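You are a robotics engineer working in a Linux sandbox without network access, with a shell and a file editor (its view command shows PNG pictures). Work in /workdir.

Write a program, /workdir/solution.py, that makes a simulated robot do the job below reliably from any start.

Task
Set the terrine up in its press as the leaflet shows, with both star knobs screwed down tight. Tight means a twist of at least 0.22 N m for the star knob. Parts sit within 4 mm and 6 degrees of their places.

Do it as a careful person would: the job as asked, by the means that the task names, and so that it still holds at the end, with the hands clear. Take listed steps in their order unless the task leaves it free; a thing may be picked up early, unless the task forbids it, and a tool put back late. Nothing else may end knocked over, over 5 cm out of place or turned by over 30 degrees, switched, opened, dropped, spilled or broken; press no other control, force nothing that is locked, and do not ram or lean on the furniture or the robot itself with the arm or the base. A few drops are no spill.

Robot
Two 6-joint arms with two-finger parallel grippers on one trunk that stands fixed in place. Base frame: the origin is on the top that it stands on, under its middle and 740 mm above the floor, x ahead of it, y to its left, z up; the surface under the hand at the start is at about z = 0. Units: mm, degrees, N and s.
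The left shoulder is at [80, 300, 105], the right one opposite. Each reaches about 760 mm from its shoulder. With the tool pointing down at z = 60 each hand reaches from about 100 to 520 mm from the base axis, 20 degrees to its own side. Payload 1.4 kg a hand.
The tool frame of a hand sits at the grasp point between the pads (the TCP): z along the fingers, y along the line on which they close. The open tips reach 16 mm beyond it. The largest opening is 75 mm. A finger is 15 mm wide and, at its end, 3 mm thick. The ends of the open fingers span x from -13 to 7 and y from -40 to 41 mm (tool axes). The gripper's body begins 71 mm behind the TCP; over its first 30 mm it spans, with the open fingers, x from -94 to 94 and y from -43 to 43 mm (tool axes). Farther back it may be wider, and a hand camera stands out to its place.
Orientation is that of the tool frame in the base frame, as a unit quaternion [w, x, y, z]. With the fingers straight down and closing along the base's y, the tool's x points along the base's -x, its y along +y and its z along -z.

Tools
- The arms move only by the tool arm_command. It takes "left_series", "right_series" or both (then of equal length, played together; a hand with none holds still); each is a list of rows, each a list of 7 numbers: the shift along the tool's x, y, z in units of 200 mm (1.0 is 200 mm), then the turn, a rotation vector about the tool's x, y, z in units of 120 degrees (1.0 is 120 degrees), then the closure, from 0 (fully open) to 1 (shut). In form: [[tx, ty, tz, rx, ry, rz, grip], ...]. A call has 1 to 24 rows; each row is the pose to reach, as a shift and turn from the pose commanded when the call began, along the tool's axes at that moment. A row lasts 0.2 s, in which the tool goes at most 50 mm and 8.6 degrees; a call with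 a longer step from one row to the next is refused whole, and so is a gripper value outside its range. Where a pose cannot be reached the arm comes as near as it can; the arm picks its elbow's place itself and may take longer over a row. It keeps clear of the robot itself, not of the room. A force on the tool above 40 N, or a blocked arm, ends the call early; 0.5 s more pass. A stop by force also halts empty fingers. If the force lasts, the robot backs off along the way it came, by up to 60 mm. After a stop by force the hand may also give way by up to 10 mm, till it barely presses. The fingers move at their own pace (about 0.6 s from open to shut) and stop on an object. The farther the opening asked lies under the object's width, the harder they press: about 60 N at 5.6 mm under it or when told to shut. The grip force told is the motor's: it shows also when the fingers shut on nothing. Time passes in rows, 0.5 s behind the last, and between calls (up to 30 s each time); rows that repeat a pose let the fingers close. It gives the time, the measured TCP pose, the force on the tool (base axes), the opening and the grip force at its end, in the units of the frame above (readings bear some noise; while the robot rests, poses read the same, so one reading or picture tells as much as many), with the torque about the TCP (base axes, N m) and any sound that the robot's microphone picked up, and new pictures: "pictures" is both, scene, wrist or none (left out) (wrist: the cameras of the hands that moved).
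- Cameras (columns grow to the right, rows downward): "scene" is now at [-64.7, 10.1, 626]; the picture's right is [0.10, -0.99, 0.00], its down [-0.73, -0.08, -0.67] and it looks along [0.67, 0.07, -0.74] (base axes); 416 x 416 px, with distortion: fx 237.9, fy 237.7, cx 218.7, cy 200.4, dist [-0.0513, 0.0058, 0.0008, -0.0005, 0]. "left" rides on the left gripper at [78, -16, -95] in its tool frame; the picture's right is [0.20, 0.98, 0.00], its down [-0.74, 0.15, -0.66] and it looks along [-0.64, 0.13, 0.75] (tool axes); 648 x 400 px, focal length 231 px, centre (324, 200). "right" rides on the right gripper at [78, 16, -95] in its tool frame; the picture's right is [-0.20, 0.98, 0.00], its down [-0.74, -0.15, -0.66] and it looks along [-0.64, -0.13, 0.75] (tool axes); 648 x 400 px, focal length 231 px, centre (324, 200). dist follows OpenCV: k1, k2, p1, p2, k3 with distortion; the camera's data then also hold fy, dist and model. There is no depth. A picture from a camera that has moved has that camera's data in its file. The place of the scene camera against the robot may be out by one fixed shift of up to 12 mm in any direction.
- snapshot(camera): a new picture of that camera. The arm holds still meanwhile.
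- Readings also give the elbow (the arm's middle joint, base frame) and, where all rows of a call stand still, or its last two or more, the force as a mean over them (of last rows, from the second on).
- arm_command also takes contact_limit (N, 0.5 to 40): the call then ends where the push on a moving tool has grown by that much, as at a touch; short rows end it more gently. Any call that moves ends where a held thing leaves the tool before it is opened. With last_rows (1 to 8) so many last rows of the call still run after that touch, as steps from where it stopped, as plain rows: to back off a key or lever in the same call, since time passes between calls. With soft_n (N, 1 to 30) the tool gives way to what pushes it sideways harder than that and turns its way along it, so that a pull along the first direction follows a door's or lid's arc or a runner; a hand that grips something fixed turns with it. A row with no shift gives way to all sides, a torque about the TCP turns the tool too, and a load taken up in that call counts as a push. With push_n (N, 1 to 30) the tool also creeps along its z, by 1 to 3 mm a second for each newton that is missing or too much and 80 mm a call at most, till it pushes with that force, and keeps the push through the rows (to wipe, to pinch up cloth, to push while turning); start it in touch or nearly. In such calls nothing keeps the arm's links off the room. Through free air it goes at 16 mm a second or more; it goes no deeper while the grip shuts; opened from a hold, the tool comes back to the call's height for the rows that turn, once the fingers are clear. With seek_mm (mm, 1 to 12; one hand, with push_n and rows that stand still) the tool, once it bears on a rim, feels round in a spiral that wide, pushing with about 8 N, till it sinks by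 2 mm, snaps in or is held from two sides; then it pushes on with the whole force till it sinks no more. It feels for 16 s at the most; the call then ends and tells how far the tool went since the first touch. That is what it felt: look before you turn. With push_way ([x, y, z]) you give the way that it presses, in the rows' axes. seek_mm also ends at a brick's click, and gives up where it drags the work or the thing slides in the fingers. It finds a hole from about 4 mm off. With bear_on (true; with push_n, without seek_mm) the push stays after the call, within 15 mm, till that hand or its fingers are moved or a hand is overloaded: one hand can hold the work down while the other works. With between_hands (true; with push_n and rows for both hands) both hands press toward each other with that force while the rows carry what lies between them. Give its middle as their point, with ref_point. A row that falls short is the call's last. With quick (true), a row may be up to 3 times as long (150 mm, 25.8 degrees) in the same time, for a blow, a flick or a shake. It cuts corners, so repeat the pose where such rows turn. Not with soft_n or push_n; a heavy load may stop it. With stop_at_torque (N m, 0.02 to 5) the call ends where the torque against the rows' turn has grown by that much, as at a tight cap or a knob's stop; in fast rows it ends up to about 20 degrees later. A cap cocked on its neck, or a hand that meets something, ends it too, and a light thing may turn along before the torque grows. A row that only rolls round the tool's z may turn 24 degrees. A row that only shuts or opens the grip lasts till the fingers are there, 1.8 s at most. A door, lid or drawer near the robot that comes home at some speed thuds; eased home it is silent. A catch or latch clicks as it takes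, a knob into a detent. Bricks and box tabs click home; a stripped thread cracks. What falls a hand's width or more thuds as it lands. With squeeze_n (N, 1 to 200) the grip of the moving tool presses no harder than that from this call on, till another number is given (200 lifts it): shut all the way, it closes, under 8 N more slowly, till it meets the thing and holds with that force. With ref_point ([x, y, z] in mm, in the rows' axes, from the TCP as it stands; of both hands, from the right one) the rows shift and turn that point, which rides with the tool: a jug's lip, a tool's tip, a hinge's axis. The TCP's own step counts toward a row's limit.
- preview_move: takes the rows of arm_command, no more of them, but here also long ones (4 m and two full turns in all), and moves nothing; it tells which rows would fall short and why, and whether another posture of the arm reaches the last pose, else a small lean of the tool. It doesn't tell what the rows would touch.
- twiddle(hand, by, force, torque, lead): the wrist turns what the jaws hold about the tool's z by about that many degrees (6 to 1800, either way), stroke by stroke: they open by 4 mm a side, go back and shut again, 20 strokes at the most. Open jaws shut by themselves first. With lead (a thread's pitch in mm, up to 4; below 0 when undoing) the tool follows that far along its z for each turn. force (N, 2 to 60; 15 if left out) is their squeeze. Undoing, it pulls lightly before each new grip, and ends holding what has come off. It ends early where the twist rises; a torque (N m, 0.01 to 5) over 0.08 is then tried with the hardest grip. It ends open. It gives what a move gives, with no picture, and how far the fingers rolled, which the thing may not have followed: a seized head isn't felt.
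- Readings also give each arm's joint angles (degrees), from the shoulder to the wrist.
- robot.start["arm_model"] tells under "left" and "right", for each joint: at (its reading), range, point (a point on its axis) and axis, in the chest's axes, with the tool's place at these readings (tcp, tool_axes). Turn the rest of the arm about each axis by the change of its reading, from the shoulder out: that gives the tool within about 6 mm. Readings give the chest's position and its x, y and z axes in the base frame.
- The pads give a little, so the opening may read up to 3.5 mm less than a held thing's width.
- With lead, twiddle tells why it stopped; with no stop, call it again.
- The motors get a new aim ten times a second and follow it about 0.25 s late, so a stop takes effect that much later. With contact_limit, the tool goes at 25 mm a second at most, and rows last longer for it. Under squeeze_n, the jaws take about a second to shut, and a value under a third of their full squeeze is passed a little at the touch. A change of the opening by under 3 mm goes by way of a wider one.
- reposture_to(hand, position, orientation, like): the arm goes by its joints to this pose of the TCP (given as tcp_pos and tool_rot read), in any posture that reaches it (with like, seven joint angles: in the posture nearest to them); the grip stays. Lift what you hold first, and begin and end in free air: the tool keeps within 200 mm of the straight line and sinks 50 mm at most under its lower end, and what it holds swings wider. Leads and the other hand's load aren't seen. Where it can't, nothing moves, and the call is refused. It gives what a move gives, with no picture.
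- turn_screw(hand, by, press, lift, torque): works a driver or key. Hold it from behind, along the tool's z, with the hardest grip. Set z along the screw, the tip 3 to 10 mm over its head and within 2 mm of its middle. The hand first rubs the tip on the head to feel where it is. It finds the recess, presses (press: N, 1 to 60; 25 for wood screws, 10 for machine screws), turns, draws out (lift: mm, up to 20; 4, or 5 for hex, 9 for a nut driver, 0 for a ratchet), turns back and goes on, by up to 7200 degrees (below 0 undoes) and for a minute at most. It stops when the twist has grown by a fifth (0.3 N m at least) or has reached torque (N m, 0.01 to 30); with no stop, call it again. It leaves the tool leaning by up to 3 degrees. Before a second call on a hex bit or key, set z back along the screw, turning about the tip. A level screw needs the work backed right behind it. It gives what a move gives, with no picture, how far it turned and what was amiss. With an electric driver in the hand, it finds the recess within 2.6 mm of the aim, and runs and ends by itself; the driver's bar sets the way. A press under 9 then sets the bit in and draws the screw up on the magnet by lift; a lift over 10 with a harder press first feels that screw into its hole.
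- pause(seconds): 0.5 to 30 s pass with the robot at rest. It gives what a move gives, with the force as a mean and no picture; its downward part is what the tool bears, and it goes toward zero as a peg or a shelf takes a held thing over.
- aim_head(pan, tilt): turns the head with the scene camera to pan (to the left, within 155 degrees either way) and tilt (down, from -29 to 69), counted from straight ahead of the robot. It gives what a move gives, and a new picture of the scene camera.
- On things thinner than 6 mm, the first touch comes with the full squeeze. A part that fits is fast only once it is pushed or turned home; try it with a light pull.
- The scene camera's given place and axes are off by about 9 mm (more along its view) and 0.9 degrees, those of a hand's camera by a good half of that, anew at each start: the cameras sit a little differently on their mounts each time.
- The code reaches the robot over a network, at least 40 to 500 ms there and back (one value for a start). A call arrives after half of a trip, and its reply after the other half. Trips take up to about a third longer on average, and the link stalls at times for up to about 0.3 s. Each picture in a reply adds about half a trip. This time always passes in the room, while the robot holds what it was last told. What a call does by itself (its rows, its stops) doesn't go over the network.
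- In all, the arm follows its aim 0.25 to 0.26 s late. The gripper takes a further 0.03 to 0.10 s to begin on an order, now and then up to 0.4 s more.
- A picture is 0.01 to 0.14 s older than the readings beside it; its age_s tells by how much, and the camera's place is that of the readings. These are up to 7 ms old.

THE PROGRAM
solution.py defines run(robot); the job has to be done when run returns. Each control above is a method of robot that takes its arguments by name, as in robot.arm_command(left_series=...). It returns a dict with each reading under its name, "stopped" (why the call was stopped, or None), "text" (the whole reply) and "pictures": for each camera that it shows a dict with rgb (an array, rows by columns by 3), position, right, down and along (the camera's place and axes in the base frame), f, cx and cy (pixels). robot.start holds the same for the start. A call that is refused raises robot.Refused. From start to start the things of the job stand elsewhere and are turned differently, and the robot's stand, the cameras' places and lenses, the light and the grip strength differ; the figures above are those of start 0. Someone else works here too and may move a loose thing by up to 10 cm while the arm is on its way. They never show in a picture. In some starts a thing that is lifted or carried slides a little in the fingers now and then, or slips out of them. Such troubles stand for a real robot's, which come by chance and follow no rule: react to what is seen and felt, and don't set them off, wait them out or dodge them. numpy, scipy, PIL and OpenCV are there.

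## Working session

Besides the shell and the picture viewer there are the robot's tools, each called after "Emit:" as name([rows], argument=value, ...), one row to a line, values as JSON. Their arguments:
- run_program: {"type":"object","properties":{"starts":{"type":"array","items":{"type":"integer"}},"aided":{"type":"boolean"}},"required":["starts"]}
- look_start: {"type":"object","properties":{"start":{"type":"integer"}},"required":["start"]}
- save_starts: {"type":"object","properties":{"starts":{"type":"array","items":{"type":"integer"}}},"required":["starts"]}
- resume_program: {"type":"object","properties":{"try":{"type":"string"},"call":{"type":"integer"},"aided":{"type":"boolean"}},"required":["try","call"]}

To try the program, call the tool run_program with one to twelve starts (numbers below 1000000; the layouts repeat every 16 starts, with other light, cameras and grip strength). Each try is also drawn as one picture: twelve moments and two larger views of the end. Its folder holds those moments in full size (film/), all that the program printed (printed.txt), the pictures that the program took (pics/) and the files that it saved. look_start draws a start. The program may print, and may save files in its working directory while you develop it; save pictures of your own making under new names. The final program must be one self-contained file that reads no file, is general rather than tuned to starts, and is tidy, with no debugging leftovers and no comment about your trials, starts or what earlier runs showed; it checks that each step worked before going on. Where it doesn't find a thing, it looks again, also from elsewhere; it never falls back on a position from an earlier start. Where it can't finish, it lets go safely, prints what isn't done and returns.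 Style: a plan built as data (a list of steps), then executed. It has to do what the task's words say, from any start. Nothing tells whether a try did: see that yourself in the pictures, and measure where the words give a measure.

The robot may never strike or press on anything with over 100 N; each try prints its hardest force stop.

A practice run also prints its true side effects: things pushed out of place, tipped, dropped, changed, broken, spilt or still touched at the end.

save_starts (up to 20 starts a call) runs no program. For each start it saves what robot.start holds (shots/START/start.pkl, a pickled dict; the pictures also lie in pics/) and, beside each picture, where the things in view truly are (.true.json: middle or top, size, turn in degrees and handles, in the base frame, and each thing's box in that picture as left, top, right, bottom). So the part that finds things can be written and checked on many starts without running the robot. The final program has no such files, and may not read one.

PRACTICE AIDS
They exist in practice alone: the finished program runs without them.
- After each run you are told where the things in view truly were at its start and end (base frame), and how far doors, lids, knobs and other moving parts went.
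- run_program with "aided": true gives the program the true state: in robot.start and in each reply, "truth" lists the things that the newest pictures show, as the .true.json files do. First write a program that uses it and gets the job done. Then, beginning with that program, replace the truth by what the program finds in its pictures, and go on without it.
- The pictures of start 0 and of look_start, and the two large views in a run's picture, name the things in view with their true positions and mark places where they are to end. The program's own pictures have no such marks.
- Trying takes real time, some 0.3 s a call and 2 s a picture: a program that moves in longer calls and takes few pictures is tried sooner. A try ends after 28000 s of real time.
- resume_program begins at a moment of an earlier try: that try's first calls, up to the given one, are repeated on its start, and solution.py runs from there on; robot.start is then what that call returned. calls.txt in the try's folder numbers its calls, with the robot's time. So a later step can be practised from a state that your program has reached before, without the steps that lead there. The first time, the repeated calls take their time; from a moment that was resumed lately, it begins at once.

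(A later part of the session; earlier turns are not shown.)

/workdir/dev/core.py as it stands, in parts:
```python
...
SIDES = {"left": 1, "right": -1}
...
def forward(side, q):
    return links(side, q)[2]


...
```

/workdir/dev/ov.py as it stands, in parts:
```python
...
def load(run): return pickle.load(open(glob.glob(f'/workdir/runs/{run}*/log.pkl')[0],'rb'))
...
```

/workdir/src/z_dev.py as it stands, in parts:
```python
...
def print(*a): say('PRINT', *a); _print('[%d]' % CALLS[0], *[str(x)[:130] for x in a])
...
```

View /workdir/v/a.png

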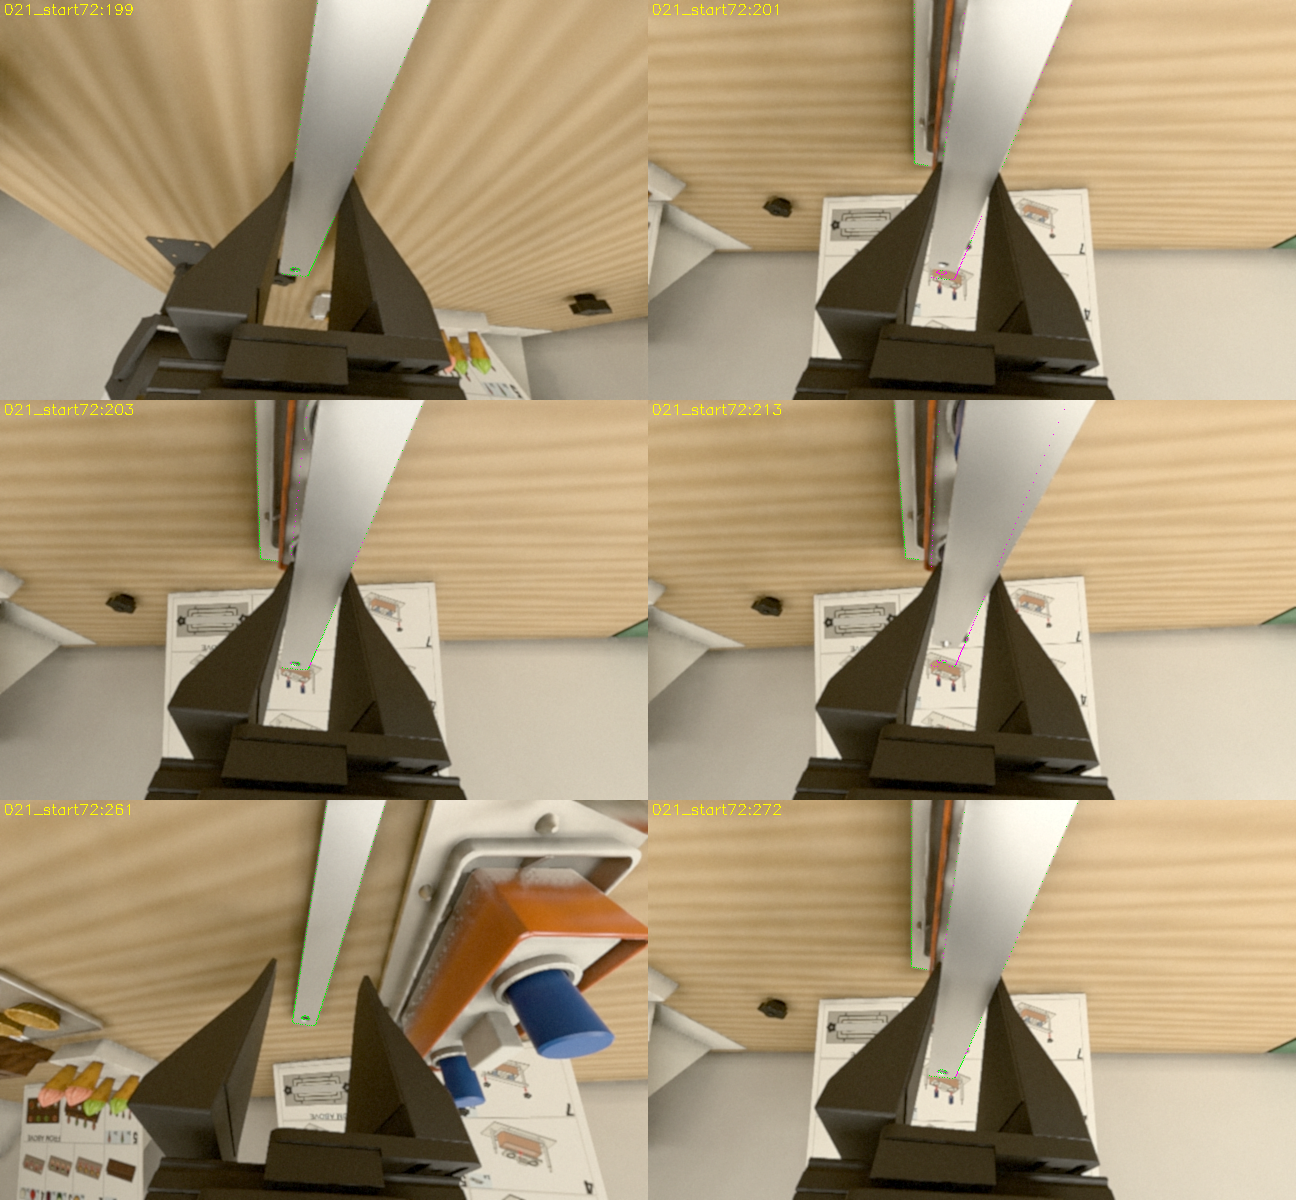

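```bash
cd /workdir; awk -F'[][]' '$2>=346 && $2<=470' runs/021_start72/say.txt | grep -v "settle.glide" | grep -v "press OK s0\.[4-7]. l1[0-9][0-9][0-9]\|l2[0-9][0-9][0-9]"| cut -c1-230 | head -90
```

```text
[347]    obs left bar OK s0.89 l494 [ 2.9  0.2  0.9  0.  -0.4  0.3] at [360.5 210.1   6. ] err [-5.5 -4.9  0. ] yaw -0.8 tilt 0
[349]    obs left bar OK s0.85 l552 [ 0.3  0.1 -0.2 -0.  -0.1  0.1] at [360.5 210.1   6. ] err [-5.5 -4.9  0. ] yaw -0.8 tilt 0
[353]       mv take.withdraw.glide [ 0.6 -0.1 23.8  0.  -0.1  0.3] F [-0.3, 0.0, -4.1] w 27.6
[354]    obs left bar* OK s0.89 l450 [-0.1 -0.1  0.  -0.1  0.1 -0.1] at [359.3 210.3  29.9] err [-4.7 -4.7  0.9] yaw -0.8 tilt 1
[356]    obs left press OK s0.68 l848 [ 0.4 -1.1 -0.7 -0.1 -0.3 -0.2] wide s0.68 alone s0.86 [ 0.3  0.1  0.2  0.  -0.1 -0.1] at [400.7  96.3  66.8] err [-3.3 -5.7 -0.2] yaw -0.9 tilt 0
[356]    obs left bar* OK s0.67 l450 [ 0.   0.  -0.2  0.1 -0.  -0.1] wide s0.67 wide s0.67 at [401.1  98.2 153.9] err [-6.9 -4.8  1.9] yaw -0.5 tilt 1
[358]    obs left press OK s0.69 l829 [ 0.4 -1.  -0.6 -0.2 -0.3  0. ] wide s0.69 alone s0.86 [ 0.3  0.1  0.1  0.  -0.1 -0.1] at [400.7  96.4  66.8] err [-3.3 -5.6 -0.2] yaw -0.9 tilt 0
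[358]    obs left bar* OK s0.76 l455 [-0.   0.  -0.1  0.  -0.1 -0. ] wide s0.77 wide s0.78 at [400.4  96.5 145.1] err [-7.6 -4.5  3.1] yaw -1.2 tilt 1
[360]       mv insert.sinks.glide [ 0.4 -0.1 26.1 -0.2 -1.1  0. ] F [4.5, -2.5, 4.5] w 27.6
[362]       mv insert.sinks.wiggle [ 4.   1.9 26.4  0.1 -2.   0.5] F [2.1, -1.4, 0.8] w 27.6
[363]       mv place.insert.glide [ 3.6  1.8 29.2  0.1 -1.5  0.4] F [-4.3, 1.9, -5.3] w 27.6
[363]    ASIDE [0.2 1.4 0.  0.  0.  0.1]
[365]    obs left press OK s0.70 l814 [ 0.5  1.1 -0.9 -0.1 -0.2  0.3] wide s0.70 alone s0.93 [ 0.4  0.2  0.2  0.  -0.1 -0. ] at [400.6  96.6  66.8] err [-3.4 -5.4 -0.2] yaw -0.9 tilt 0
[365]    obs left bar* OK s0.69 l444 [-0.7  0.   0.1 -0.   1.9 -0.2] wide s0.53 wide s0.37 at [400.2  96.7 147.4] err [-7.8 -4.3  3.4] yaw -1.3 tilt 2
[368]       mv insert.sinks.glide [ 0.6  0.9 26.3 -0.3 -1.4 -0. ] F [5.6, -4.0, 5.5] w 27.6
[370]       mv insert.sinks.wiggle [ 3.6  2.7 27.3 -0.1 -1.9  0.4] F [3.3, -2.5, 1.5] w 27.6
[371]       mv place.insert.glide [ 3.4  3.1 29.7 -0.1 -1.4  0.4] F [-4.4, 1.9, -4.7] w 27.6
[371]    ASIDE [-0.1 -1.4  0.   0.   0.  -0.6]
[374]    obs left press OK s0.70 l798 [ 0.3 -1.5 -0.7 -0.2 -0.3 -0. ] wide s0.70 alone s0.92 [ 0.3  0.2  0.2  0.  -0.1 -0. ] at [400.6  96.6  66.8] err [-3.4 -5.4 -0.2] yaw -0.9 tilt 0
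[374]    obs left bar* OK s0.73 l453 [-0.6 -0.   0.1  0.   1.8 -0.1] wide s0.74 wide s0.37 at [399.4  96.2 147.2] err [-7.6 -3.8  3.2] yaw -1.6 tilt 2
[380]       mv insert.sinks.glide [ 0.8 -2.5 26.6 -0.3 -1.4 -0.6] F [4.9, -1.3, 5.3] w 27.6
[382]       mv insert.sinks.wiggle [ 4.6  1.6 27.9  0.3 -1.9  0.2] F [3.4, -1.7, 2.1] w 27.6
[383]       mv place.insert.glide [ 3.3  2.1 29.7  0.4 -1.6  0.3] F [-3.6, 1.2, -4.5] w 27.6
[383]    ASIDE [-0.8 -1.4  0.   0.   0.   0.1]
[385]    obs left press OK s0.71 l795 [ 0.2 -1.6 -0.4 -0.3 -0.2  0. ] wide s0.72 alone s0.86 [ 0.2  0.1  0.1  0.  -0.1 -0.1] at [400.5  96.6  66.8] err [-3.5 -5.4 -0.2] yaw -0.9 tilt 0
[385]    obs left bar* OK s0.72 l455 [-0.7 -0.1  0.2  0.   2.1 -0. ] wide s0.72 wide s0.38 at [399.9  96.9 147.8] err [-8.1 -4.1  2.8] yaw -0.8 tilt 2
[388]       mv insert.sinks.glide [ 0.1 -1.8 26.8 -0.4 -1.2  0.2] F [3.2, -1.2, 4.2] w 27.6
[390]       mv insert.sinks.wiggle [ 3.4 -0.5 27.4 -0.  -2.   0.6] F [2.6, -1.9, 1.9] w 27.6
[391]       mv place.insert.glide [ 3.5 -1.1 28.8 -0.1 -1.6  0.6] F [-3.5, 1.8, -5.4] w 27.6
[391]    ASIDE [0.1 1.3 0.  0.  0.  0.7]
[394]    obs left press OK s0.71 l763 [ 1.1  2.  -0.  -0.1 -0.3  0.3] wide s0.71 alone s0.87 [ 0.3  0.2  0.1  0.  -0.1 -0. ] at [400.6  96.7  66.8] err [-3.4 -5.3 -0.2] yaw -0.9 tilt 0
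[394]    obs left bar* OK s0.71 l448 [-0.6 -0.1  0.1  0.   1.9  0. ] wide s0.71 wide s0.43 at [399.7  96.5 147.1] err [-8.3 -3.5  3.1] yaw -1.5 tilt 2
[397]       mv insert.sinks.glide [ 0.7  0.3 26.8 -0.3 -1.2  0.7] F [5.1, -1.9, 3.9] w 27.6
[399]       mv insert.sinks.wiggle [ 4.3  3.8 27.3 -0.1 -1.7  1.4] F [1.8, -1.3, 1.6] w 27.6
[400]       mv place.insert.glide [ 2.8  3.6 28.9  0.  -1.3  1.3] F [-3.0, 1.6, -4.7] w 27.6
[400]    ASIDE [0.2 1.4 0.  0.  0.  0.1]
[400] PRINT To place the bar: the bar does not go in.
[401]       mv free_hands.withdraw.glide [ 2.8  3.5 56.9 -0.2 -1.   1.3] F [-3.8, 3.0, -5.5] w 27.6
[402]    obs left bar* OK s0.58 l460 [-0.6 -0.   0.1  0.   1.7  0. ] wide s0.59 wide s0.32 at [404.   99.6 173.1] err [-8.  -3.4  3.1] yaw -0.6 tilt 1
[405]    obs left bar* OK s0.66 l440 [ 0.2 -0.2 -1.  -0.1  0.2  0.2] wide s0.66 wide s0.71 at [419.4 238.3  21.3] err [-5.6 -5.7  3.3] yaw -0.9 tilt 1
[406]       mv put_loads_down.set_down.glide [-0.2 -0.3  3.9  0.1  0.1  0. ] F [-0.2, -0.8, -0.3] w 27.6
[407]       mv put_loads_down.set_down.glide [ 0.3 -0.7  2.7  0.  -0.2  0. ] F [0.9, -0.9, 7.5] w 27.6
[408]       mv set_down.release.relax [ 0.6 -1.2  3.2 -0.  -0.2 -0.1] F [-0.8, -0.3, -1.0] w 27.6
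[411]    obs left bar OK s0.91 l489 [ 1.2 -0.5  1.6 -0.  -0.2 -0.1] at [420.8 238.7   6. ] err [-5.2 -6.3  0. ] yaw -1.1 tilt 0
[411] CHOOSE bar 20.54 ('left', (0, 0, 1, 0), array([  0., -18.,   0.])) 0.0s
[415]    obs left bar OK s0.89 l469 [ 1.2  0.1  0.9 -0.  -0.2  0. ] at [421.1 238.7   6. ] err [-4.9 -6.3  0. ] yaw -1.1 tilt 0
[417]    obs left bar none s0.39 l527 [-0.6  2.6  0.7  0.1  0.1 -0.1] wide s0.43 at [421.1 238.7   6. ] err [ 48.1 -39.3   0. ] yaw -0.1 tilt 0
[417] PRINT To place the bar: the bar is not where it was thought to be.
[424]    obs head press OK s0.69 l685 [ 1.9 -0.4  0.3  0.2  0.2  0. ] alone s0.77 [ 0.3 -0.2  0.  -0.   0.  -0. ] at [402.1  96.5  66.8] err [-1.9 -5.5 -0.2] yaw -0.9 tilt 0
[424]    obs head press OK s0.67 l761 [ 0.5 -0.4 -0.2  0.   0.1  0. ] alone s0.75 [-0.2 -0.5 -0.  -0.  -0.  -0.1] at [402.2  96.1  66.8] err [-1.8 -5.9 -0.2] yaw -0.9 tilt 0
[424]    obs head press OK s0.74 l791 [ 0.2  0.2 -0.2  0.2  0.   0.1] alone s0.79 [ 0.1 -0.1  0.   0.   0.  -0. ] at [402.4  96.1  66.8] err [-1.6 -5.9 -0.2] yaw -0.9 tilt 0
[424] ADOPT bar 1.27 (array([374.8, 272.4,  -0. ]), 0, 0) 1.88[375 272   0] 1.88[375 272   0] 1.83[374 273   0] 1.35[ 721 -192    0] 1.34[ 721 -197    0]
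[424]    obs head bar OK s0.95 l173 [-0. -0.  0.  0. -0. -0.] at [374.8 272.4   6. ] err [ 1.8 -5.6 -0. ] yaw -0.1 tilt 0
[424]    obs head bar OK s0.95 l161 [-0.  0. -0.  0.  0.  0.] at [374.8 272.4   6. ] err [ 1.8 -5.6 -0. ] yaw -0.1 tilt 0
[424]    obs head bar OK s0.95 l213 [-0.3  0.1  0.  -0.  -0.  -0. ] at [374.6 272.5   6. ] err [ 1.6 -5.5 -0. ] yaw -0.2 tilt 0
[424] ADOPT knob 1.27 (array([ 168.3, -242.4,   -0. ]), 148, 0) 1.69[ 168 -242    0] 1.68[ 168 -242    0] 1.66[ 168 -242    0] 1.63[ 592 -266    0] 1.62[ 592 -267    0]
[424]    obs head knob OK s0.86 l78 [ 0.1 -0.2 -0.  -0.  -0.  -0.2] at [ 168.3 -242.2   11.8] err [-4.7 -4.2 -0.2] yaw 0.7 tilt 0
[424]    obs head knob OK s0.85 l101 [-0.1  0.1 -0.  -0.  -0.  -0.2] at [ 168.3 -242.3   11.8] err [-4.7 -4.3 -0.2] yaw 0.5 tilt 0
[424]    obs head knob OK s0.85 l71 [ 0.1 -0.  -0.   0.  -0.  -0.1] at [ 168.3 -242.2   11.8] err [-4.7 -4.2 -0.2] yaw 0.4 tilt 0
[424] ADOPT knob 1.27 (array([ 592.2, -266.7,    0. ]), 165, 0) 1.63[ 592 -267    0] 1.62[ 592 -266    0] 1.48[ 593 -266    0] 1.45[ 593 -267    0] 0.91[-17  16   0]
[424]    obs head knob OK s0.80 l53 [-0.4 -0.2  0.  -0.   0.  -0.2] at [ 592.6 -266.6   11.9] err [-4.4 -9.6 -0.1] yaw 4.7 tilt 0
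[424]    obs head knob none s0.92 l11 [-0.3  0.2  0.   0.  -0.  -0.1] at [ 592.6 -266.6   11.9] err [-4.4 -9.6 -0.1] yaw 4.7 tilt 0
[424]    obs head knob OK s0.80 l52 [ 0.  -0.2 -0.  -0.   0.  -0.2] at [ 592.6 -266.4   11.9] err [-4.4 -9.4 -0.1] yaw 4.5 tilt 0
[424] CHOOSE bar 28.74 ('left', (0, 0, 1, 0), array([  0., -18.,   0.])) 0.0s
[428]    obs left bar OK s0.81 l461 [-1.6 -1.4 -0.7 -0.1  0.3 -0.2] wide s0.82 at [374.5 272.2   6. ] err [ 1.5 -5.8  0. ] yaw -0.2 tilt 0
[430]    obs left bar OK s0.82 l520 [-0.4 -0.5 -0.1 -0.   0.1 -0.1] wide s0.82 at [374.4 272.2   6. ] err [ 1.4 -5.8  0. ] yaw -0.3 tilt 0
[436]       mv take.withdraw.glide [-45.1  33.1  23.1   0.   -0.1  -0.5] F [-0.3, 0.0, -4.1] w 27.6
[437]    obs left bar* OK s0.71 l442 [-0.4 -0.  -0.1  0.1  0.4  0.1] wide s0.72 wide s0.73 wide s0.72 at [374.5 272.8  29.4] err [ 1.5 -5.2  1.4] yaw -0.3 tilt 0
[439]    obs left press OK s0.72 l755 [ 0.7 -0.5 -0.2 -0.1 -0.3  0.1] wide s0.72 alone s0.91 [ 0.3  0.1  0.1  0.  -0.1 -0. ] at [402.5  96.   66.8] err [-1.5 -6.  -0.2] yaw -0.9 tilt 0
[439]    obs left bar* OK s0.58 l445 [-0.1  0.1 -0.2  0.  -0.1 -0.1] wide s0.59 wide s0.44 at [401.8  97.7 151.9] err [-2.2 -5.3  2.9] yaw -0.7 tilt 0
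[441]    obs left press OK s0.71 l769 [ 0.3 -0.8 -0.4 -0.1 -0.2  0.1] wide s0.71 alone s0.90 [ 0.1  0.1  0.1  0.  -0.  -0. ] at [402.5  96.   66.8] err [-1.5 -6.  -0.2] yaw -0.9 tilt 0
[441]    obs left bar* OK s0.63 l447 [-0.2  0.  -0.1  0.1  0.  -0. ] wide s0.63 wide s0.36 at [401.8  97.1 146.3] err [-2.2 -5.9  2.3] yaw -0.8 tilt 0
[447]       mv insert.sinks.glide [ 0.1  1.  16.9  0.2  0.3  0.1] F [2.8, -2.4, 0.1] w 27.6
[448]       mv insert.sinks.glide [-0.5 -1.2  2.3 -0.1  0.1 -0.3] F [4.0, -1.5, 0.0] w 27.6
[449]       mv insert.sinks.glide [-0.3  0.8  1.7 -0.1 -0.1  0.1] F [3.1, -2.4, 5.0] w 27.6
[450]       mv place.release.relax [-0.3  0.4  1.8 -0.1 -0.2 -0. ] F [1.8, -0.9, 1.5] w 27.6
[453]    obs left bar OK s0.78 l482 [-0.5 -1.4 -0.4  0.2  0.4 -0.1] wide s0.78 at [402.2  95.1 116.2] err [-0.8 -5.9  0.2] yaw -1.0 tilt 0
[453]    SEAT bar True [  0.   -1.  110.2] yaw -0.1 tilt 0.1
[453] CHOOSE knob 25.0 ('left', (2, 0, 7, 90), array([-28.2, -28.2, -86.8])) 0.0s
[453] CHOOSE knob 27.88 ('right', (2, 0, 7, 90), array([ 39.3, -20. , 121. ])) 0.0s
[455]    obs left knob OK s0.74 l280 [ 1.2  4.8  4.9  0.6  0.4 -0.5] wide s0.77 at [ 168.  -242.6   11.9] err [-5.  -4.6 -0.1] yaw 0.1 tilt 0
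[457]    obs left knob OK s0.79 l300 [-0.   0.9  2.   0.1  0.2 -0.1] wide s0.79 at [ 167.9 -242.6   11.9] err [-5.1 -4.6 -0.1] yaw 0.1 tilt 0
[462]    obs left knob* OK s0.77 l245 [ 1.4  1.4  3.6  0.1 -0.  -0.3] wide s0.79 wide s0.79 wide s0.78 at [ 166.6 -242.4   36.5] err [-3.4 -5.4  4.5] yaw 0.0 tilt 0
[465]    obs left knob* OK s0.79 l245 [ 0.2 -0.1 -0.1 -0.4  0.2 -0.1] wide s0.80 wide s0.80 at [290.  129.8 160.1] err [ 4.  -3.2 -0.9] yaw -0.5 tilt 1
[467]    obs left knob* OK s0.82 l239 [ 0.  -0.1  0.  -0.3  0.2  0. ] wide s0.82 wide s0.82 at [289.6 132.  152.8] err [ 3.6 -4.  -1.2] yaw 0.1 tilt 1
```

```bash
cd /workdir; awk -F'[][]' '$2>=555' runs/021_start72/say.txt | grep -v "settle.glide" | grep -v "press OK s0\.[4-7]. l1[0-9][0-9][0-9]\|l2[0-9][0-9][0-9]"| cut -c1-200 | tail -22; echo; echo 78; awk -F'[][]' '($2>=62 && $2<=105) || ($2>=425 && $2<=450)' runs/021_start78/say.txt | grep -v "settle.glide\|obs head" | cut -c1-230 | head -70
```

```text
[557]       mv fasten.tighten.swing [287.  134.3 148.7] yaw 44.0 F [-1.3, -0.9, 0.5] T [0.3, -0.31, 0.26] w 40.0 58.5
[558]       mv fasten.tighten.swing [287.4 134.8 148.8] yaw 43.9 F [-1.4, -1.1, -0.1] T [0.15, -0.26, 0.35] w 40.0 58.7
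[559]       mv fasten.tighten.swing [287.2 134.5 148.6] yaw 43.5 F [0.6, -2.1, 3.2] T [0.31, -0.25, 0.52] w 40.0 59.3
[560]       mv fasten.tighten.relax [287.4 134.8 148.8] yaw 43.6 F [-0.5, 0.3, -0.3] T [0.31, -0.13, -0.01] w 40.0 58.9
[561]       mv fasten.tighten.grip [287.5 134.9 148.8] yaw 43.6 F [-1.0, 1.2, -2.0] T [-0.03, -0.01, 0.02] w 56.0 0.1
[562]       mv tighten.withdraw.glide [282.8 139.8 193.9] yaw 43.3 F [-2.3, 0.1, -2.2] T [-0.02, -0.07, 0.0] w 56.0 0.1
[562] CHOOSE knob inf None 0.0s
[562] RELAY 48.99 (array([ 450., -150.]), 0) 0.6s
[562] CHOOSE knob 20.17 ('right', (2, 0, 7, 270), array([ 33.7,  -5.3, 158.8])) 0.0s
[569]    obs right fingers* OK s0.77 l860 [ 0.7  4.  -1.2 -0.   0.1  0.7] at [393.5 -74.6 152.3]
[578]    obs right knob OK s0.75 l266 [-3.   2.2 -0.5 -0.   0.1 -4.9] wide s0.77 at [ 593.4 -267.7   11.8] err [ -3.6 -10.7  -0.2] yaw -0.3 tilt 0
[580]    obs right knob OK s0.79 l305 [-0.3 -2.   0.8  0.   0.1 -0.2] wide s0.79 at [ 593.4 -267.4   11.8] err [ -3.6 -10.4  -0.2] yaw -0.6 tilt 0
[585]    obs right knob* OK s0.71 l243 [ 0.2 -1.3  2.5 -0.2 -0.   0.1] wide s0.76 wide s0.76 wide s0.74 at [ 594.  -267.3   40.8] err [ -3.  -10.3   2.8] yaw -0.8 tilt 0
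[587]    obs right knob* OK s0.76 l245 [ 1.1  0.1  0.6  0.2 -0.  -0.1] wide s0.81 wide s0.81 at [ 449.2 -149.5   27.2] err [-3.8 -5.5 -0.8] yaw -1.2 tilt 1
[588]       mv fetch.set_down.glide [-0.9  0.1  2.5 -0.2 -0.1 -0.2] F [0.5, 0.8, 1.5] w 40.8
[589]       mv fetch.set_down.glide [-1.8 -0.1 -0.8 -0.1  0.4  0. ] F [-2.7, -0.8, 4.0] w 40.8
[590]       mv set_down.release.relax [-1.9  0.7  0.  -0.1  0.3  0. ] F [0.1, -0.6, 1.1] w 40.8
[593]    obs right knob OK s0.81 l301 [ 1.3  1.2 -0.3  0.  -0.1 -0. ] wide s0.81 at [ 448.1 -150.1   11.8] err [-3.9 -6.1 -0.2] yaw -0.9 tilt 0
[593] CHOOSE knob 33.07 ('left', (2, 0, 7, 90), array([-32.9, -32.9, -85.6])) 0.0s
[598]    obs left knob OK s0.77 l273 [ 0.8  3.9  2.4  0.4  0.  -0.1] wide s0.78 at [ 448.8 -151.3   11.9] err [-3.2 -7.3 -0.1] yaw -1.0 tilt 0
[600]    obs left knob OK s0.82 l297 [ 0.5  1.3  1.2  0.2  0.  -0. ] wide s0.82 at [ 448.9 -151.7   11.9] err [-3.1 -7.7 -0.1] yaw -0.9 tilt 0
[604] PRINT real 2372 cpu 138

78
[63]    obs left press OK s0.52 l1133 [-1.6  0.1  0.2 -0.1 -0.3 -0.2] wide s0.52 alone s0.64 [ 0.2  0.1 -0.1 -0.1 -0.2 -0. ] at [313.8 107.6  66.9] err [ 0.8  4.6 -0.1] yaw 0.0 tilt 0
[63]    obs left tray OK s0.46 l511 [ 0.9  0.1 -0.1 -0.1 -0.1 -0.1] wide s0.48 at [315.6 106.6  21.1] err [2.6 4.6 0.1] yaw 0.3 tilt 0
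[63]    obs left mould OK s0.79 l697 [ 0.7  0.5  0.9 -0.2 -0.2  0.1] wide s0.80 at [313.7 108.2  45.3] err [1.7 5.2 0.3] yaw 0.5 tilt 0
[63]    SEAT mould True [-0.6  0.9 15.3] yaw -179.5 tilt 1.0
[63] CHOOSE plate 13.7 ('left', (0, 0, 14, 0), array([ -28.2,   -0. , -177.8])) 0.1s
[65]    obs left plate none s0.57 l1033 [ 2.5 -0.6 -0.5 -0.  -0.  -0.1] wide s0.57 at [379.8 -82.1  18. ] err [ 4.8  3.9 -0. ] yaw 0.0 tilt 0
[65] PRINT To place the plate: the plate is not where it was thought to be.
[72] ADOPT plate 1.27 (array([381.1, -81.8,  -0. ]), 174, 0) 1.54[381 -82   0] 1.52[381 -81   0] 1.52[380 -81   0] 1.03[313 107  59] 1.03[310 110  59]
[72] ADOPT block 1.27 (array([ 230.2, -132.2,   -0. ]), 180, 0) 1.82[ 230 -132    0] 1.76[ 230 -132    0] 1.76[ 230 -132    0] 1.71[ 401 -173    0] 1.69[ 402 -174    0]
[72] ADOPT block 1.27 (array([ 400.7, -173.3,    0. ]), 180, 0) 1.70[ 401 -173    0] 1.69[ 402 -174    0] 1.69[ 401 -174    0] 1.63[ 401 -174    0] 1.62[ 401 -174    0]
[72] ADOPT bar 1.27 (array([ 171.6, -189.1,    0. ]), -91, 0) 1.80[ 172 -189    0] 1.77[ 172 -190    0] 1.64[ 172 -189    0] 1.59[ 172 -189    0] 1.58[ 172 -189    0]
[72] ADOPT knob 1.27 (array([ 445.4, -297.6,    0. ]), 171, 0) 1.73[ 445 -298    0] 1.72[ 243 -234    0] 1.72[ 445 -297    0] 1.72[ 243 -233    0] 1.69[ 243 -233    0]
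[72] ADOPT knob 1.27 (array([ 242.8, -233.8,    0. ]), 146, 0) 1.73[ 243 -234    0] 1.71[ 243 -233    0] 1.69[ 243 -233    0] 1.54[ 243 -234    0] 1.53[ 243 -234    0]
[72] CHOOSE plate 19.66 ('left', (0, 0, 14, 0), array([ -28.2,   -0. , -177.8])) 0.1s
[76]    obs left plate OK s0.57 l1051 [ 1.7 -1.  -1.3 -0.1 -0.  -0. ] wide s0.58 at [380.4 -81.1  18. ] err [ 5.4  4.9 -0. ] yaw 0.2 tilt 0
[78]    obs left plate OK s0.63 l1283 [-1.6 -2.2  1.2  0.   0.   0.2] wide s0.63 at [380.3 -81.1  18. ] err [ 5.3  4.9 -0. ] yaw 0.1 tilt 0
[83]    obs left plate* OK s0.59 l1160 [-0.1  0.1  0.5  0.2 -0.2 -0.1] wide s0.59 wide s0.59 wide s0.59 at [381.6 -79.5  41.2] err [5.6 6.5 0.2] yaw 1.2 tilt 0
[85]    obs left press OK s0.71 l802 [-0.7  0.7 -0.1 -0.   0.3  0. ] wide s0.71 alone s0.66 [ 0.2  0.   0.1 -0.  -0.   0. ] at [314.9 108.1  66.8] err [ 1.9  5.1 -0.2] yaw 0.3 tilt 0
[85]    obs left mould OK s0.90 l139 [-0.  -0.1  0.1  0.  -0.  -0. ] at [314.7 108.7  45.1] err [2.7 5.7 0.1] yaw 0.7 tilt 0
[85]    obs left plate* OK s0.36 l1165 [-0.7  0.5 -2.6  0.2  1.2 -0.1] wide s0.62 [ 0.2  0.  -6.8  0.2 -0.2 -0.1] wide s0.62 [ 0.2  0.  -6.8  0.2 -0.2 -0.1] at [315.2 108.2 100. ] err [3.2 5.2 0. ] yaw 0.6 tilt 0
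[86]    obs left press OK s0.72 l924 [-0.2 -0.  -0.2  0.   0.2 -0. ] wide s0.72 alone s0.68 [ 0. -0.  0. -0. -0.  0.] at [314.9 108.1  66.8] err [ 1.9  5.1 -0.2] yaw 0.3 tilt 0
[86]    obs left mould OK s0.83 l300 [ 0.   0.   0.1 -0.   0.  -0.1] wide s0.83 at [314.8 108.7  45.1] err [2.8 5.7 0.1] yaw 0.7 tilt 0
[86]    obs left plate* OK s0.62 l1174 [0.1 0.  0.1 0.  0.  0. ] wide s0.62 wide s0.62 at [315.2 108.3 100.2] err [3.2 5.3 0.2] yaw 0.6 tilt 0
[88]       mv insert.sinks.glide [ 0.7  0.2  8.3  0.1 -0.4 -0. ] F [0.0, 1.5, -1.1] w 13.2
[89]       mv insert.sinks.glide [-0.4  0.4  0.6  0.1  0.2  0.1] F [0.0, -0.5, 1.2] w 13.2
[90]       mv insert.sinks.glide [-1.3 -0.1 -0.3 -0.1  0.5 -0.2] F [2.4, -2.2, 5.3] w 13.2
[91]       mv place.release.relax [-1.  -0.1  0.1 -0.2  0.5 -0.1] F [-0.5, 0.6, -0.1] w 13.2
[94]    obs left press OK s0.70 l1385 [-3.2 -0.4 -0.   0.4  0.2 -0.1] wide s0.70 alone s0.53 [ 0.3 -0.2  0.8 -0.  -0.1 -0. ] at [314.8 108.2  66.9] err [ 1.8  5.2 -0.1] yaw 0.3 tilt 0
[94]    obs left mould OK s0.89 l497 [ 0.8  0.4 -0.3 -0.1 -0.   0.1] at [314.7 108.7  45. ] err [2.7 5.7 0. ] yaw 0.7 tilt 0
[94]    obs left plate OK s0.52 l844 [-4.4 -1.  -4.2 -1.1  1.7  0.5] wide s0.52 at [319.  109.5  73.7] err [ 8.   6.5 -4.3] yaw 1.2 tilt 0
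[94]    SEAT plate False [ 4.6  1.7 55.7] yaw -179.1 tilt 1.6
[94] PRINT To place the plate: the plate is not seen to sit well.
[99]    obs left fingers* OK s0.74 l867 [-5.9 -2.5 -6.9  0.1 -0.8 -0.3] at [233.2  76.1 218.7]
[100]    obs left press OK s0.58 l1515 [-6.2 -8.6 -0.2 -0.6 -0.1  1.7] alone s0.58 [1.5 0.1 1.1 0.1 0.  0.1] at [314.8 107.   66.9] err [ 1.8  4.  -0.1] yaw 0.4 tilt 0
[102]    obs left press OK s0.58 l1515 [-6.1 -8.6 -0.2 -0.6 -0.1  1.7] alone s0.59 [1.5 0.1 1.  0.1 0.1 0.1] at [314.7 107.   66.9] err [ 1.7  4.  -0.1] yaw 0.4 tilt 0
[102]    obs left press OK s0.50 l2184 [ 2.7  2.5  0.9 -0.1 -0.4  0.1] alone s0.63 [ 0.1  0.4  0.1 -0.1 -0.   0. ] at [314.4 108.4  66.9] err [ 1.4  5.4 -0.1] yaw 0.4 tilt 0
[102]    obs left press OK s0.50 l2181 [ 1.  -5.9  3.4 -0.8  0.4  1.5] alone s0.63 [ 0.   0.3  0.1  0.1 -0.   0.1] at [314.8 107.4  66.9] err [ 1.8  4.4 -0.1] yaw 0.5 tilt 0
[102]    obs left press OK s0.58 l1600 [-4.5 -2.6 -2.2  0.1 -0.1 -0.2] alone s0.58 [ 1.4  0.1  0.9  0.2 -0.1  0.1] at [314.3 108.5  66.9] err [ 1.3  5.5 -0.1] yaw 0.5 tilt 0
[104]    obs left press OK s0.58 l1515 [-6.1 -8.6 -0.2 -0.6 -0.1  1.7] alone s0.58 [1.5 0.1 1.  0.1 0.1 0.1] at [314.8 107.   66.9] err [ 1.8  4.  -0.1] yaw 0.4 tilt 0
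[104]    obs left press OK s0.50 l2184 [ 2.6  2.6  0.9 -0.1 -0.4  0.1] alone s0.63 [ 0.1  0.4  0.1 -0.1 -0.   0. ] at [314.4 108.4  66.9] err [ 1.4  5.4 -0.1] yaw 0.4 tilt 0
[104]    obs left press OK s0.51 l2434 [ 0.8  0.6  0.8  0.1 -0.3  0.2] alone s0.64 [ 0.  -0.1  0.2  0.  -0.1  0. ] at [314.4 108.3  66.9] err [ 1.4  5.3 -0.1] yaw 0.5 tilt 0
[104]    obs left press OK s0.50 l2182 [ 1.  -5.9  3.4 -0.8  0.4  1.5] alone s0.64 [ 0.   0.3  0.1  0.1 -0.   0.1] at [314.8 107.4  66.9] err [ 1.8  4.4 -0.1] yaw 0.5 tilt 0
[104]    obs left press OK s0.51 l2431 [ 0.1  0.4 -0.5  0.3 -0.2  0.2] alone s0.64 [ 0.  -0.2  0.1  0.  -0.1  0. ] at [314.7 107.6  66.9] err [ 1.7  4.6 -0.1] yaw 0.5 tilt 0
[104]    obs left press OK s0.58 l1611 [-4.3 -2.3 -2.   0.1 -0.  -0.3] alone s0.58 [ 1.3  0.1  0.8  0.2 -0.1  0.1] at [314.4 108.4  66.9] err [ 1.4  5.4 -0.1] yaw 0.6 tilt 0
[104]    obs left press OK s0.51 l2434 [-0.4 -4.6  2.2  0.3  0.6  1.6] alone s0.64 [ 0.   0.   0.1 -0.   0.   0. ] at [314.8 107.3  66.9] err [ 1.8  4.3 -0.1] yaw 0.5 tilt 0
[104]    obs left press OK s0.58 l1599 [-5.5 -2.6 -2.4  0.2  0.2 -0.4] alone s0.58 [ 1.4  0.1  0.9  0.2 -0.1  0.1] at [314.3 108.5  66.9] err [ 1.3  5.5 -0.1] yaw 0.7 tilt 0
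[104]    obs left press OK s0.50 l2182 [ 1.1  0.2 -0.8 -0.2  0.  -0.1] alone s0.63 [ 0.1  0.4  0.  -0.1  0.1  0. ] at [314.4 108.5  66.9] err [ 1.4  5.5 -0.1] yaw 0.5 tilt 0
[425]       mv fasten.tighten.swing [432.8  95.5 146.8] yaw 85.7 F [-4.2, 2.3, -2.9] T [-0.01, -0.04, -0.03] w 56.2 0.0
[426]       mv fasten.tighten.swing [434.4  96.8 146.4] yaw 13.7 F [-7.4, 1.8, -0.5] T [0.09, -0.39, 0.07] w 41.2 13.7
[427]       mv fasten.tighten.swing [432.2  95.  146. ] yaw 85.8 F [-4.0, 2.6, -2.9] T [-0.04, -0.04, -0.04] w 56.2 0.1
[428]       mv fasten.tighten.swing [434.3  97.5 145.7] yaw 14.0 F [-2.0, -0.6, -0.4] T [0.07, -0.03, 0.08] w 41.5 7.1
[429]       mv fasten.tighten.swing [432.3  95.4 145.8] yaw 85.6 F [-4.0, 2.6, -1.3] T [-0.05, -0.04, -0.05] w 56.5 0.0
[430]       mv fasten.tighten.swing [434.3  97.8 145.9] yaw 13.8 F [-2.9, 0.7, 0.1] T [0.11, -0.23, 0.07] w 41.2 11.5
[431]       mv fasten.tighten.swing [433.3  95.5 146.7] yaw 85.8 F [0.6, 0.4, 1.1] T [-0.03, 0.01, -0.06] w 56.2 0.0
[432]       mv fasten.tighten.swing [434.2  97.4 145.9] yaw 14.2 F [-6.8, 0.8, 0.6] T [0.03, -0.07, 0.09] w 40.8 10.2
[433]       mv fasten.tighten.swing [433.   95.5 146.8] yaw 85.7 F [-4.0, 3.0, -2.8] T [-0.03, -0.03, -0.1] w 55.8 0.1
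[434]       mv fasten.tighten.swing [438.4  80.8 147.1] yaw 13.1 F [-0.5, -3.4, 0.0] T [0.05, 0.16, 0.03] w 34.0 10.9
[434] PRINT To fasten the knob: the knob is not where it was thought to be.
[442] ADOPT knob 1.27 (array([430.3,  94.8, 128.9]), 7, 0) 1.40[430  95 129] 1.40[430  94 129] 1.37[430  93 129] 1.01[ 391 -617    0] 0.85[ 389 -619    0]
[446]    obs left press OK s0.62 l511 [-2.3 -0.8  0.8  0.3 -0.2  0.2] wide s0.62 alone s0.70 [ 0.3 -0.1  0.3 -0.  -0.1  0. ] at [316.4 101.7  66.8] err [ 3.4 -1.3 -0.2] yaw -0.4 tilt 0
[446]    obs left knob OK s0.63 l173 [ 2.8  0.1 -5.2  0.1 -0.4  0.6] wide s0.62 at [433.8  94.8 134.5] err [ 2.8 -2.2  0.5] yaw 0.4 tilt 0
[448]    obs left press OK s0.58 l1094 [-0.1  0.8 -0.3  1.  -0.1  0. ] wide s0.58 alone s0.41 [ 0.2 -0.7  0.1 -0.  -0.  -0.1] at [316.4 101.6  66.8] err [ 3.4 -1.4 -0.2] yaw -0.4 tilt 0
[448]    obs left knob OK s0.76 l175 [ 0.2 -0.2  0.6 -1.2  1.1 -0.2] wide s0.78 at [434.   94.6 134.6] err [ 3.  -2.4  0.6] yaw 0.2 tilt 0
[448]    SEAT knob True [117.9   0.1 122.4] yaw 10.6 tilt 1.1
[448] CHOOSE knob 11.22 ('left', (2, 0, 7, 270), array([  2.8, -17.9,  17.9])) 0.0s
[449]       mv tighten.approach.travel [421.8  99.4 189.2] yaw 78.9 F [-5.3, 1.9, -3.5] T [0.02, -0.01, 0.07] w 56.0 0.0
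[450]    obs left knob OK s0.71 l242 [ 1.6  1.7 -1.4  0.4  0.4 -0.2] wide s0.72 at [434.6  94.7 134.1] err [ 3.6 -2.3  0.1] yaw -0.2 tilt 0
```

```bash
cd /workdir; sed -n '431,438p' runs/021_start78/calls.txt | cut -c1-300; cat > dev/t1.py <<'E'
from ov import *
L=load('021_start78')
for e in L:
    if e['kind']=='move' and 430<=e['n']<=437:
        s=SIDES[e['h']]
        print(e['n'],e['who'],'q0',e['q0'],'a0',e['a0'],'\n   last aim',e['aims'][-1],'q',e['q'],len(e['aims']),e['w'],e['f'], forward(s,e['aims'][-1])[:3,3], forward(s,e['q'])[:3,3])
E
./py dev/t1.py
```

```text
431 1145.2 s arm_command
432 1149.9 s arm_command
433 1153.7 s arm_command
434 1158.9 s arm_command
435 1160.3 s arm_command
436 1162.5 s arm_command
437 1163.8 s arm_command
438 1166.5 s arm_command
430 ['fasten', 'tighten', 'swing'] q0 [29.25 29.18 62.56 72.17 97.38 26.57] a0 [29.44 29.09 63.22 71.88 97.81 27.22] 
   last aim [ 26.91  32.37  57.92  78.27  75.86 -45.2 ] q [ 27.4   32.71  56.74  79.57  76.69 -44.61] 14 41.2 [-2.9, 0.7, 0.1] [433.79  98.67 142.5 ] [431.4  98.2 145. ]
431 ['fasten', 'tighten', 'swing'] q0 [ 27.4   32.71  56.74  79.57  76.69 -44.61] a0 [ 26.91  32.37  57.92  78.27  75.86 -45.2 ] 
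   last aim [29.44 29.09 63.23 71.87 97.81 27.22] q [29.2  29.22 62.33 72.18 97.5  26.72] 14 56.2 [0.6, 0.4, 1.1] [430.3   94.04 142.75] [432.3  94.3 146. ]
432 ['fasten', 'tighten', 'swing'] q0 [29.2  29.22 62.33 72.18 97.5  26.72] a0 [29.44 29.09 63.23 71.87 97.81 27.22] 
   last aim [ 26.91  32.37  57.93  78.26  75.86 -45.2 ] q [ 27.3   32.46  57.17  79.14  76.36 -44.22] 14 40.8 [-6.8, 0.8, 0.6] [433.79  98.67 142.48] [431.3  97.8 145. ]
433 ['fasten', 'tighten', 'swing'] q0 [ 27.3   32.46  57.17  79.14  76.36 -44.22] a0 [ 26.91  32.37  57.93  78.26  75.86 -45.2 ] 
   last aim [29.44 29.09 63.23 71.87 97.81 27.22] q [29.18 28.84 62.9  71.72 97.36 26.59] 14 55.8 [-4.0, 3.0, -2.8] [430.3   94.04 142.75] [432.   94.3 146.1]
434 ['fasten', 'tighten', 'swing'] q0 [29.18 28.84 62.9  71.72 97.36 26.59] a0 [29.44 29.09 63.23 71.87 97.81 27.22] 
   last aim [ 26.91  32.37  57.93  78.26  75.86 -45.2 ] q [ 27.84  32.83  56.66  76.81  73.42 -44.08] 14 34.0 [-0.5, -3.4, 0.0] [433.79  98.67 142.48] [435.5  81.2 146.3]
435 ['carry_out', 'free_hands', 'grip'] q0 [ 27.84  32.83  56.66  76.81  73.42 -44.08] a0 [ 26.91  32.37  57.93  78.26  75.86 -45.2 ] 
   last aim [ 26.91  32.37  57.93  78.26  75.86 -45.2 ] q [ 27.1   32.83  56.72  77.85  75.15 -44.5 ] 2 49.0 [0.7, -0.5, -0.3] [433.79  98.67 142.48] [436.9  92.7 145.1]
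436 ['free_hands', 'withdraw', 'glide'] q0 [ 27.1   32.83  56.72  77.85  75.15 -44.5 ] a0 [ 26.91  32.37  57.93  78.26  75.86 -45.2 ] 
   last aim [ 26.18  35.81  45.01  87.31  74.78 -45.61] q [ 26.21  36.31  43.65  87.83  74.7  -45.44] 8 49.0 [2.1, -1.1, 1.1] [436.91  99.87 173.57] [438.2  98.6 175.8]
437 ['carry_out', 'free_hands', 'grip'] q0 [-138.05   15.23   70.94   85.61   89.64   -0.35] a0 [-138.22   15.68   71.45   85.45   89.52   -0.4 ] 
   last aim [-138.22   15.68   71.45   85.45   89.52   -0.4 ] q [-138.3    15.63   71.57   85.41   89.6    -0.43] 2 56.2 [0.6, 0.0, -0.2] [-178.24 -514.32  187.41] [-178.5 -513.6  187.2]
```

```bash
cd /workdir; cat dev/drops.py; ./py dev/drops.py $(ls runs | grep -E "^0(1[2-9]|2)") 2>&1 | cut -c1-220 | tail -40
```

```text
from ov import *
import re
for d in sorted(sum([glob.glob('/workdir/runs/%s*/'%a) for a in sys.argv[1:]],[])):
    txt=open(d+'say.txt').read() if os.path.exists(d+'say.txt') else ''
    ns=[int(m[1]) for m in re.finditer(r'\[(\d+)\] +REPLY: stopped[^\n]*left the tool',txt)]
    if not ns: continue
    L=pickle.load(open(d+'log.pkl','rb'))
    for n in ns:
        i=next(i for i,e in enumerate(L) if e['kind']=='move' and e['n']==n);e=L[i]
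        prev=[x for x in L[:i] if x['kind']=='move' and x['h']==e['h']]
        k=max(j for j,x in enumerate(prev) if not x['load']);g=prev[k];held=next((x["load"] for x in prev[k+1:]),("?",np.eye(4)))
        P=[x for x in L[:i] if x['kind']=='obs' and x['thing']=='press'][-1]['place']
        s=SIDES[e['h']];a=(forward(s,g['q'])@held[1])[:3,3];b=(forward(s,e['q'])@held[1])[:3,3]
        print(d.split('/')[-2],n,held[0],e['who'][-2:],'calls since grip',n-g['n'],'moved %.0f'%norm((b-a)[:2]),'height %.0f'%(b-a)[2],'on press',put(inv(P),b[None])[0][:2].round(),'from',put(inv(P),a[None])[0][:2].round(),re.search(r'\[%d\] +REPLY: stopped in (row \d+)'%n,txt)[1])
        t=[x for x in L[i:] if x['kind'] in('obs','scene') and x.get('truth')]
        NM={'bar':'bridge bar','plate':'pressing plate','tray':'drip tray','mould':'terrine mould'}
        u=next((u for x in t for u in x['truth'] if u['name']==NM.get(held[0])),None)
        path=(forward(s,e['aims'])@held[1])[:,:3,3];path=put(inv(P),path).round().astype(int)
        if u: print('      landed',put(inv(P),np.array([u['centre']]))[0].round(),'tilt',u['tilt'],'path',' '.join('%d,%d,%d'%tuple(p) for p in path[1:13:2]))
015_start16 191 ? ['take', 'glide'] calls since grip 1 moved 5 height 32 on press [-2. -4.] from [-6. -1.] row 8
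015_start29 186 bar ['insert', 'travel'] calls since grip 3 moved 124 height 163 on press [ -1. -17.] from [ -26. -138.] row 10
      landed [   3. -130.    6.] tilt 180 path -24,-119,83 -11,-107,128 -9,-68,150 1,-26,169 -7,1,157 -9,6,154
018_start48 96 plate ['insert', 'travel'] calls since grip 3 moved 111 height 132 on press [ 231. -369.] from [ 279. -469.] row 10
      landed [ 238. -434.   18.] tilt 0 path 270,-455,48 250,-436,96 232,-408,127 227,-361,128 217,-314,131 204,-268,133
018_start48 113 ? ['free_hands', 'grip'] calls since grip 16 moved 0 height 0 on press [-576.  475.] from [-576.  475.] row 1
018_start48 247 plate ['insert', 'travel'] calls since grip 3 moved 49 height 149 on press [-65. -83.] from [-102. -114.] row 7
      landed [ -86. -108.   18.] tilt 0 path -91,-101,79 -94,-103,139 -59,-74,154 -23,-39,149 9,-8,131 7,-2,111
018_start50 178 bar ['insert', 'travel'] calls since grip 3 moved 156 height 148 on press [48. 48.] from [ 58. 204.] row 11
      landed [ 57. 125.   6.] tilt 0 path 71,168,67 72,134,93 68,100,119 58,66,145 43,34,170 25,10,167
018_start53 117 plate ['insert', 'travel'] calls since grip 3 moved 216 height 115 on press [139. -77.] from [ 269. -250.] row 11
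      landed [ 199. -134.   18.] tilt 0 path 249,-205,56 224,-164,76 194,-127,95 159,-93,112 120,-65,127 76,-41,139
018_start53 577 plate ['insert', 'travel'] calls since grip 3 moved 124 height 132 on press [ 2. 20.] from [ 19. 143.] row 9
      landed [  7. 119.  18.] tilt 0 path 18,129,96 15,88,118 6,43,136 -5,8,137 -3,16,94 -2,17,88
018_start59 42 tray ['insert', 'travel'] calls since grip 4 moved 376 height 43 on press [ 9. -4.] from [-366.    8.] row 8
      landed [  2. -10.  26.] tilt 7 path -362,12,90 -352,5,142 -306,25,161 -257,33,182 -204,31,202 -151,18,219
020_start60 52 mould ['insert', 'travel'] calls since grip 3 moved 107 height 125 on press [  85. -101.] from [ 192. -115.] row 11
      landed [ 127. -136.   30.] tilt 0 path 156,-133,88 124,-139,134 104,-122,136 93,-107,130 80,-92,128 69,-76,125
020_start62 159 bar ['insert', 'travel'] calls since grip 3 moved 68 height 157 on press [ -87. -248.] from [-143. -287.] row 10
      landed [-123. -299.    6.] tilt 0 path -126,-289,77 -119,-298,126 -103,-278,147 -83,-243,157 -65,-208,165 -50,-172,171
020_start68 178 bar ['insert', 'travel'] calls since grip 3 moved 179 height 170 on press [15. 48.] from [-60. 210.] row 12
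      landed [ -4. 120.   6.] tilt 0 path -38,180,58 -20,148,91 -5,114,121 8,80,149 16,46,174 16,16,180
020_start71 864 bar ['set_down', 'travel'] calls since grip 58 moved 152 height 217 on press [-36.  36.] from [-180.   88.] row 4
021_start72 25 ? ['withdraw', 'glide'] calls since grip 1 moved 1 height 25 on press [-206.  147.] from [-206.  147.] row 9
021_start75 168 bar ['insert', 'travel'] calls since grip 3 moved 182 height 155 on press [ 2. 12.] from [100. 165.] row 12
      landed [ 54. 154.   6.] tilt 0 path 92,126,69 75,91,101 50,59,133 20,34,164 1,10,157 -3,3,149
021_start75 188 bar ['insert', 'travel'] calls since grip 3 moved 119 height 163 on press [38. 34.] from [ 53. 153.] row 9
      landed [ 52. 100.   6.] tilt 0 path 55,124,78 48,98,119 45,58,151 32,19,180 7,2,168 -1,2,157
021_start75 342 knob ['insert', 'travel'] calls since grip 3 moved 140 height 150 on press [ 39. -61.] from [ -77. -138.] row 11
021_start86 399 ? ['tighten', 'swing'] calls since grip 1 moved 25 height 0 on press [114. -14.] from [124.  10.] row 13
```

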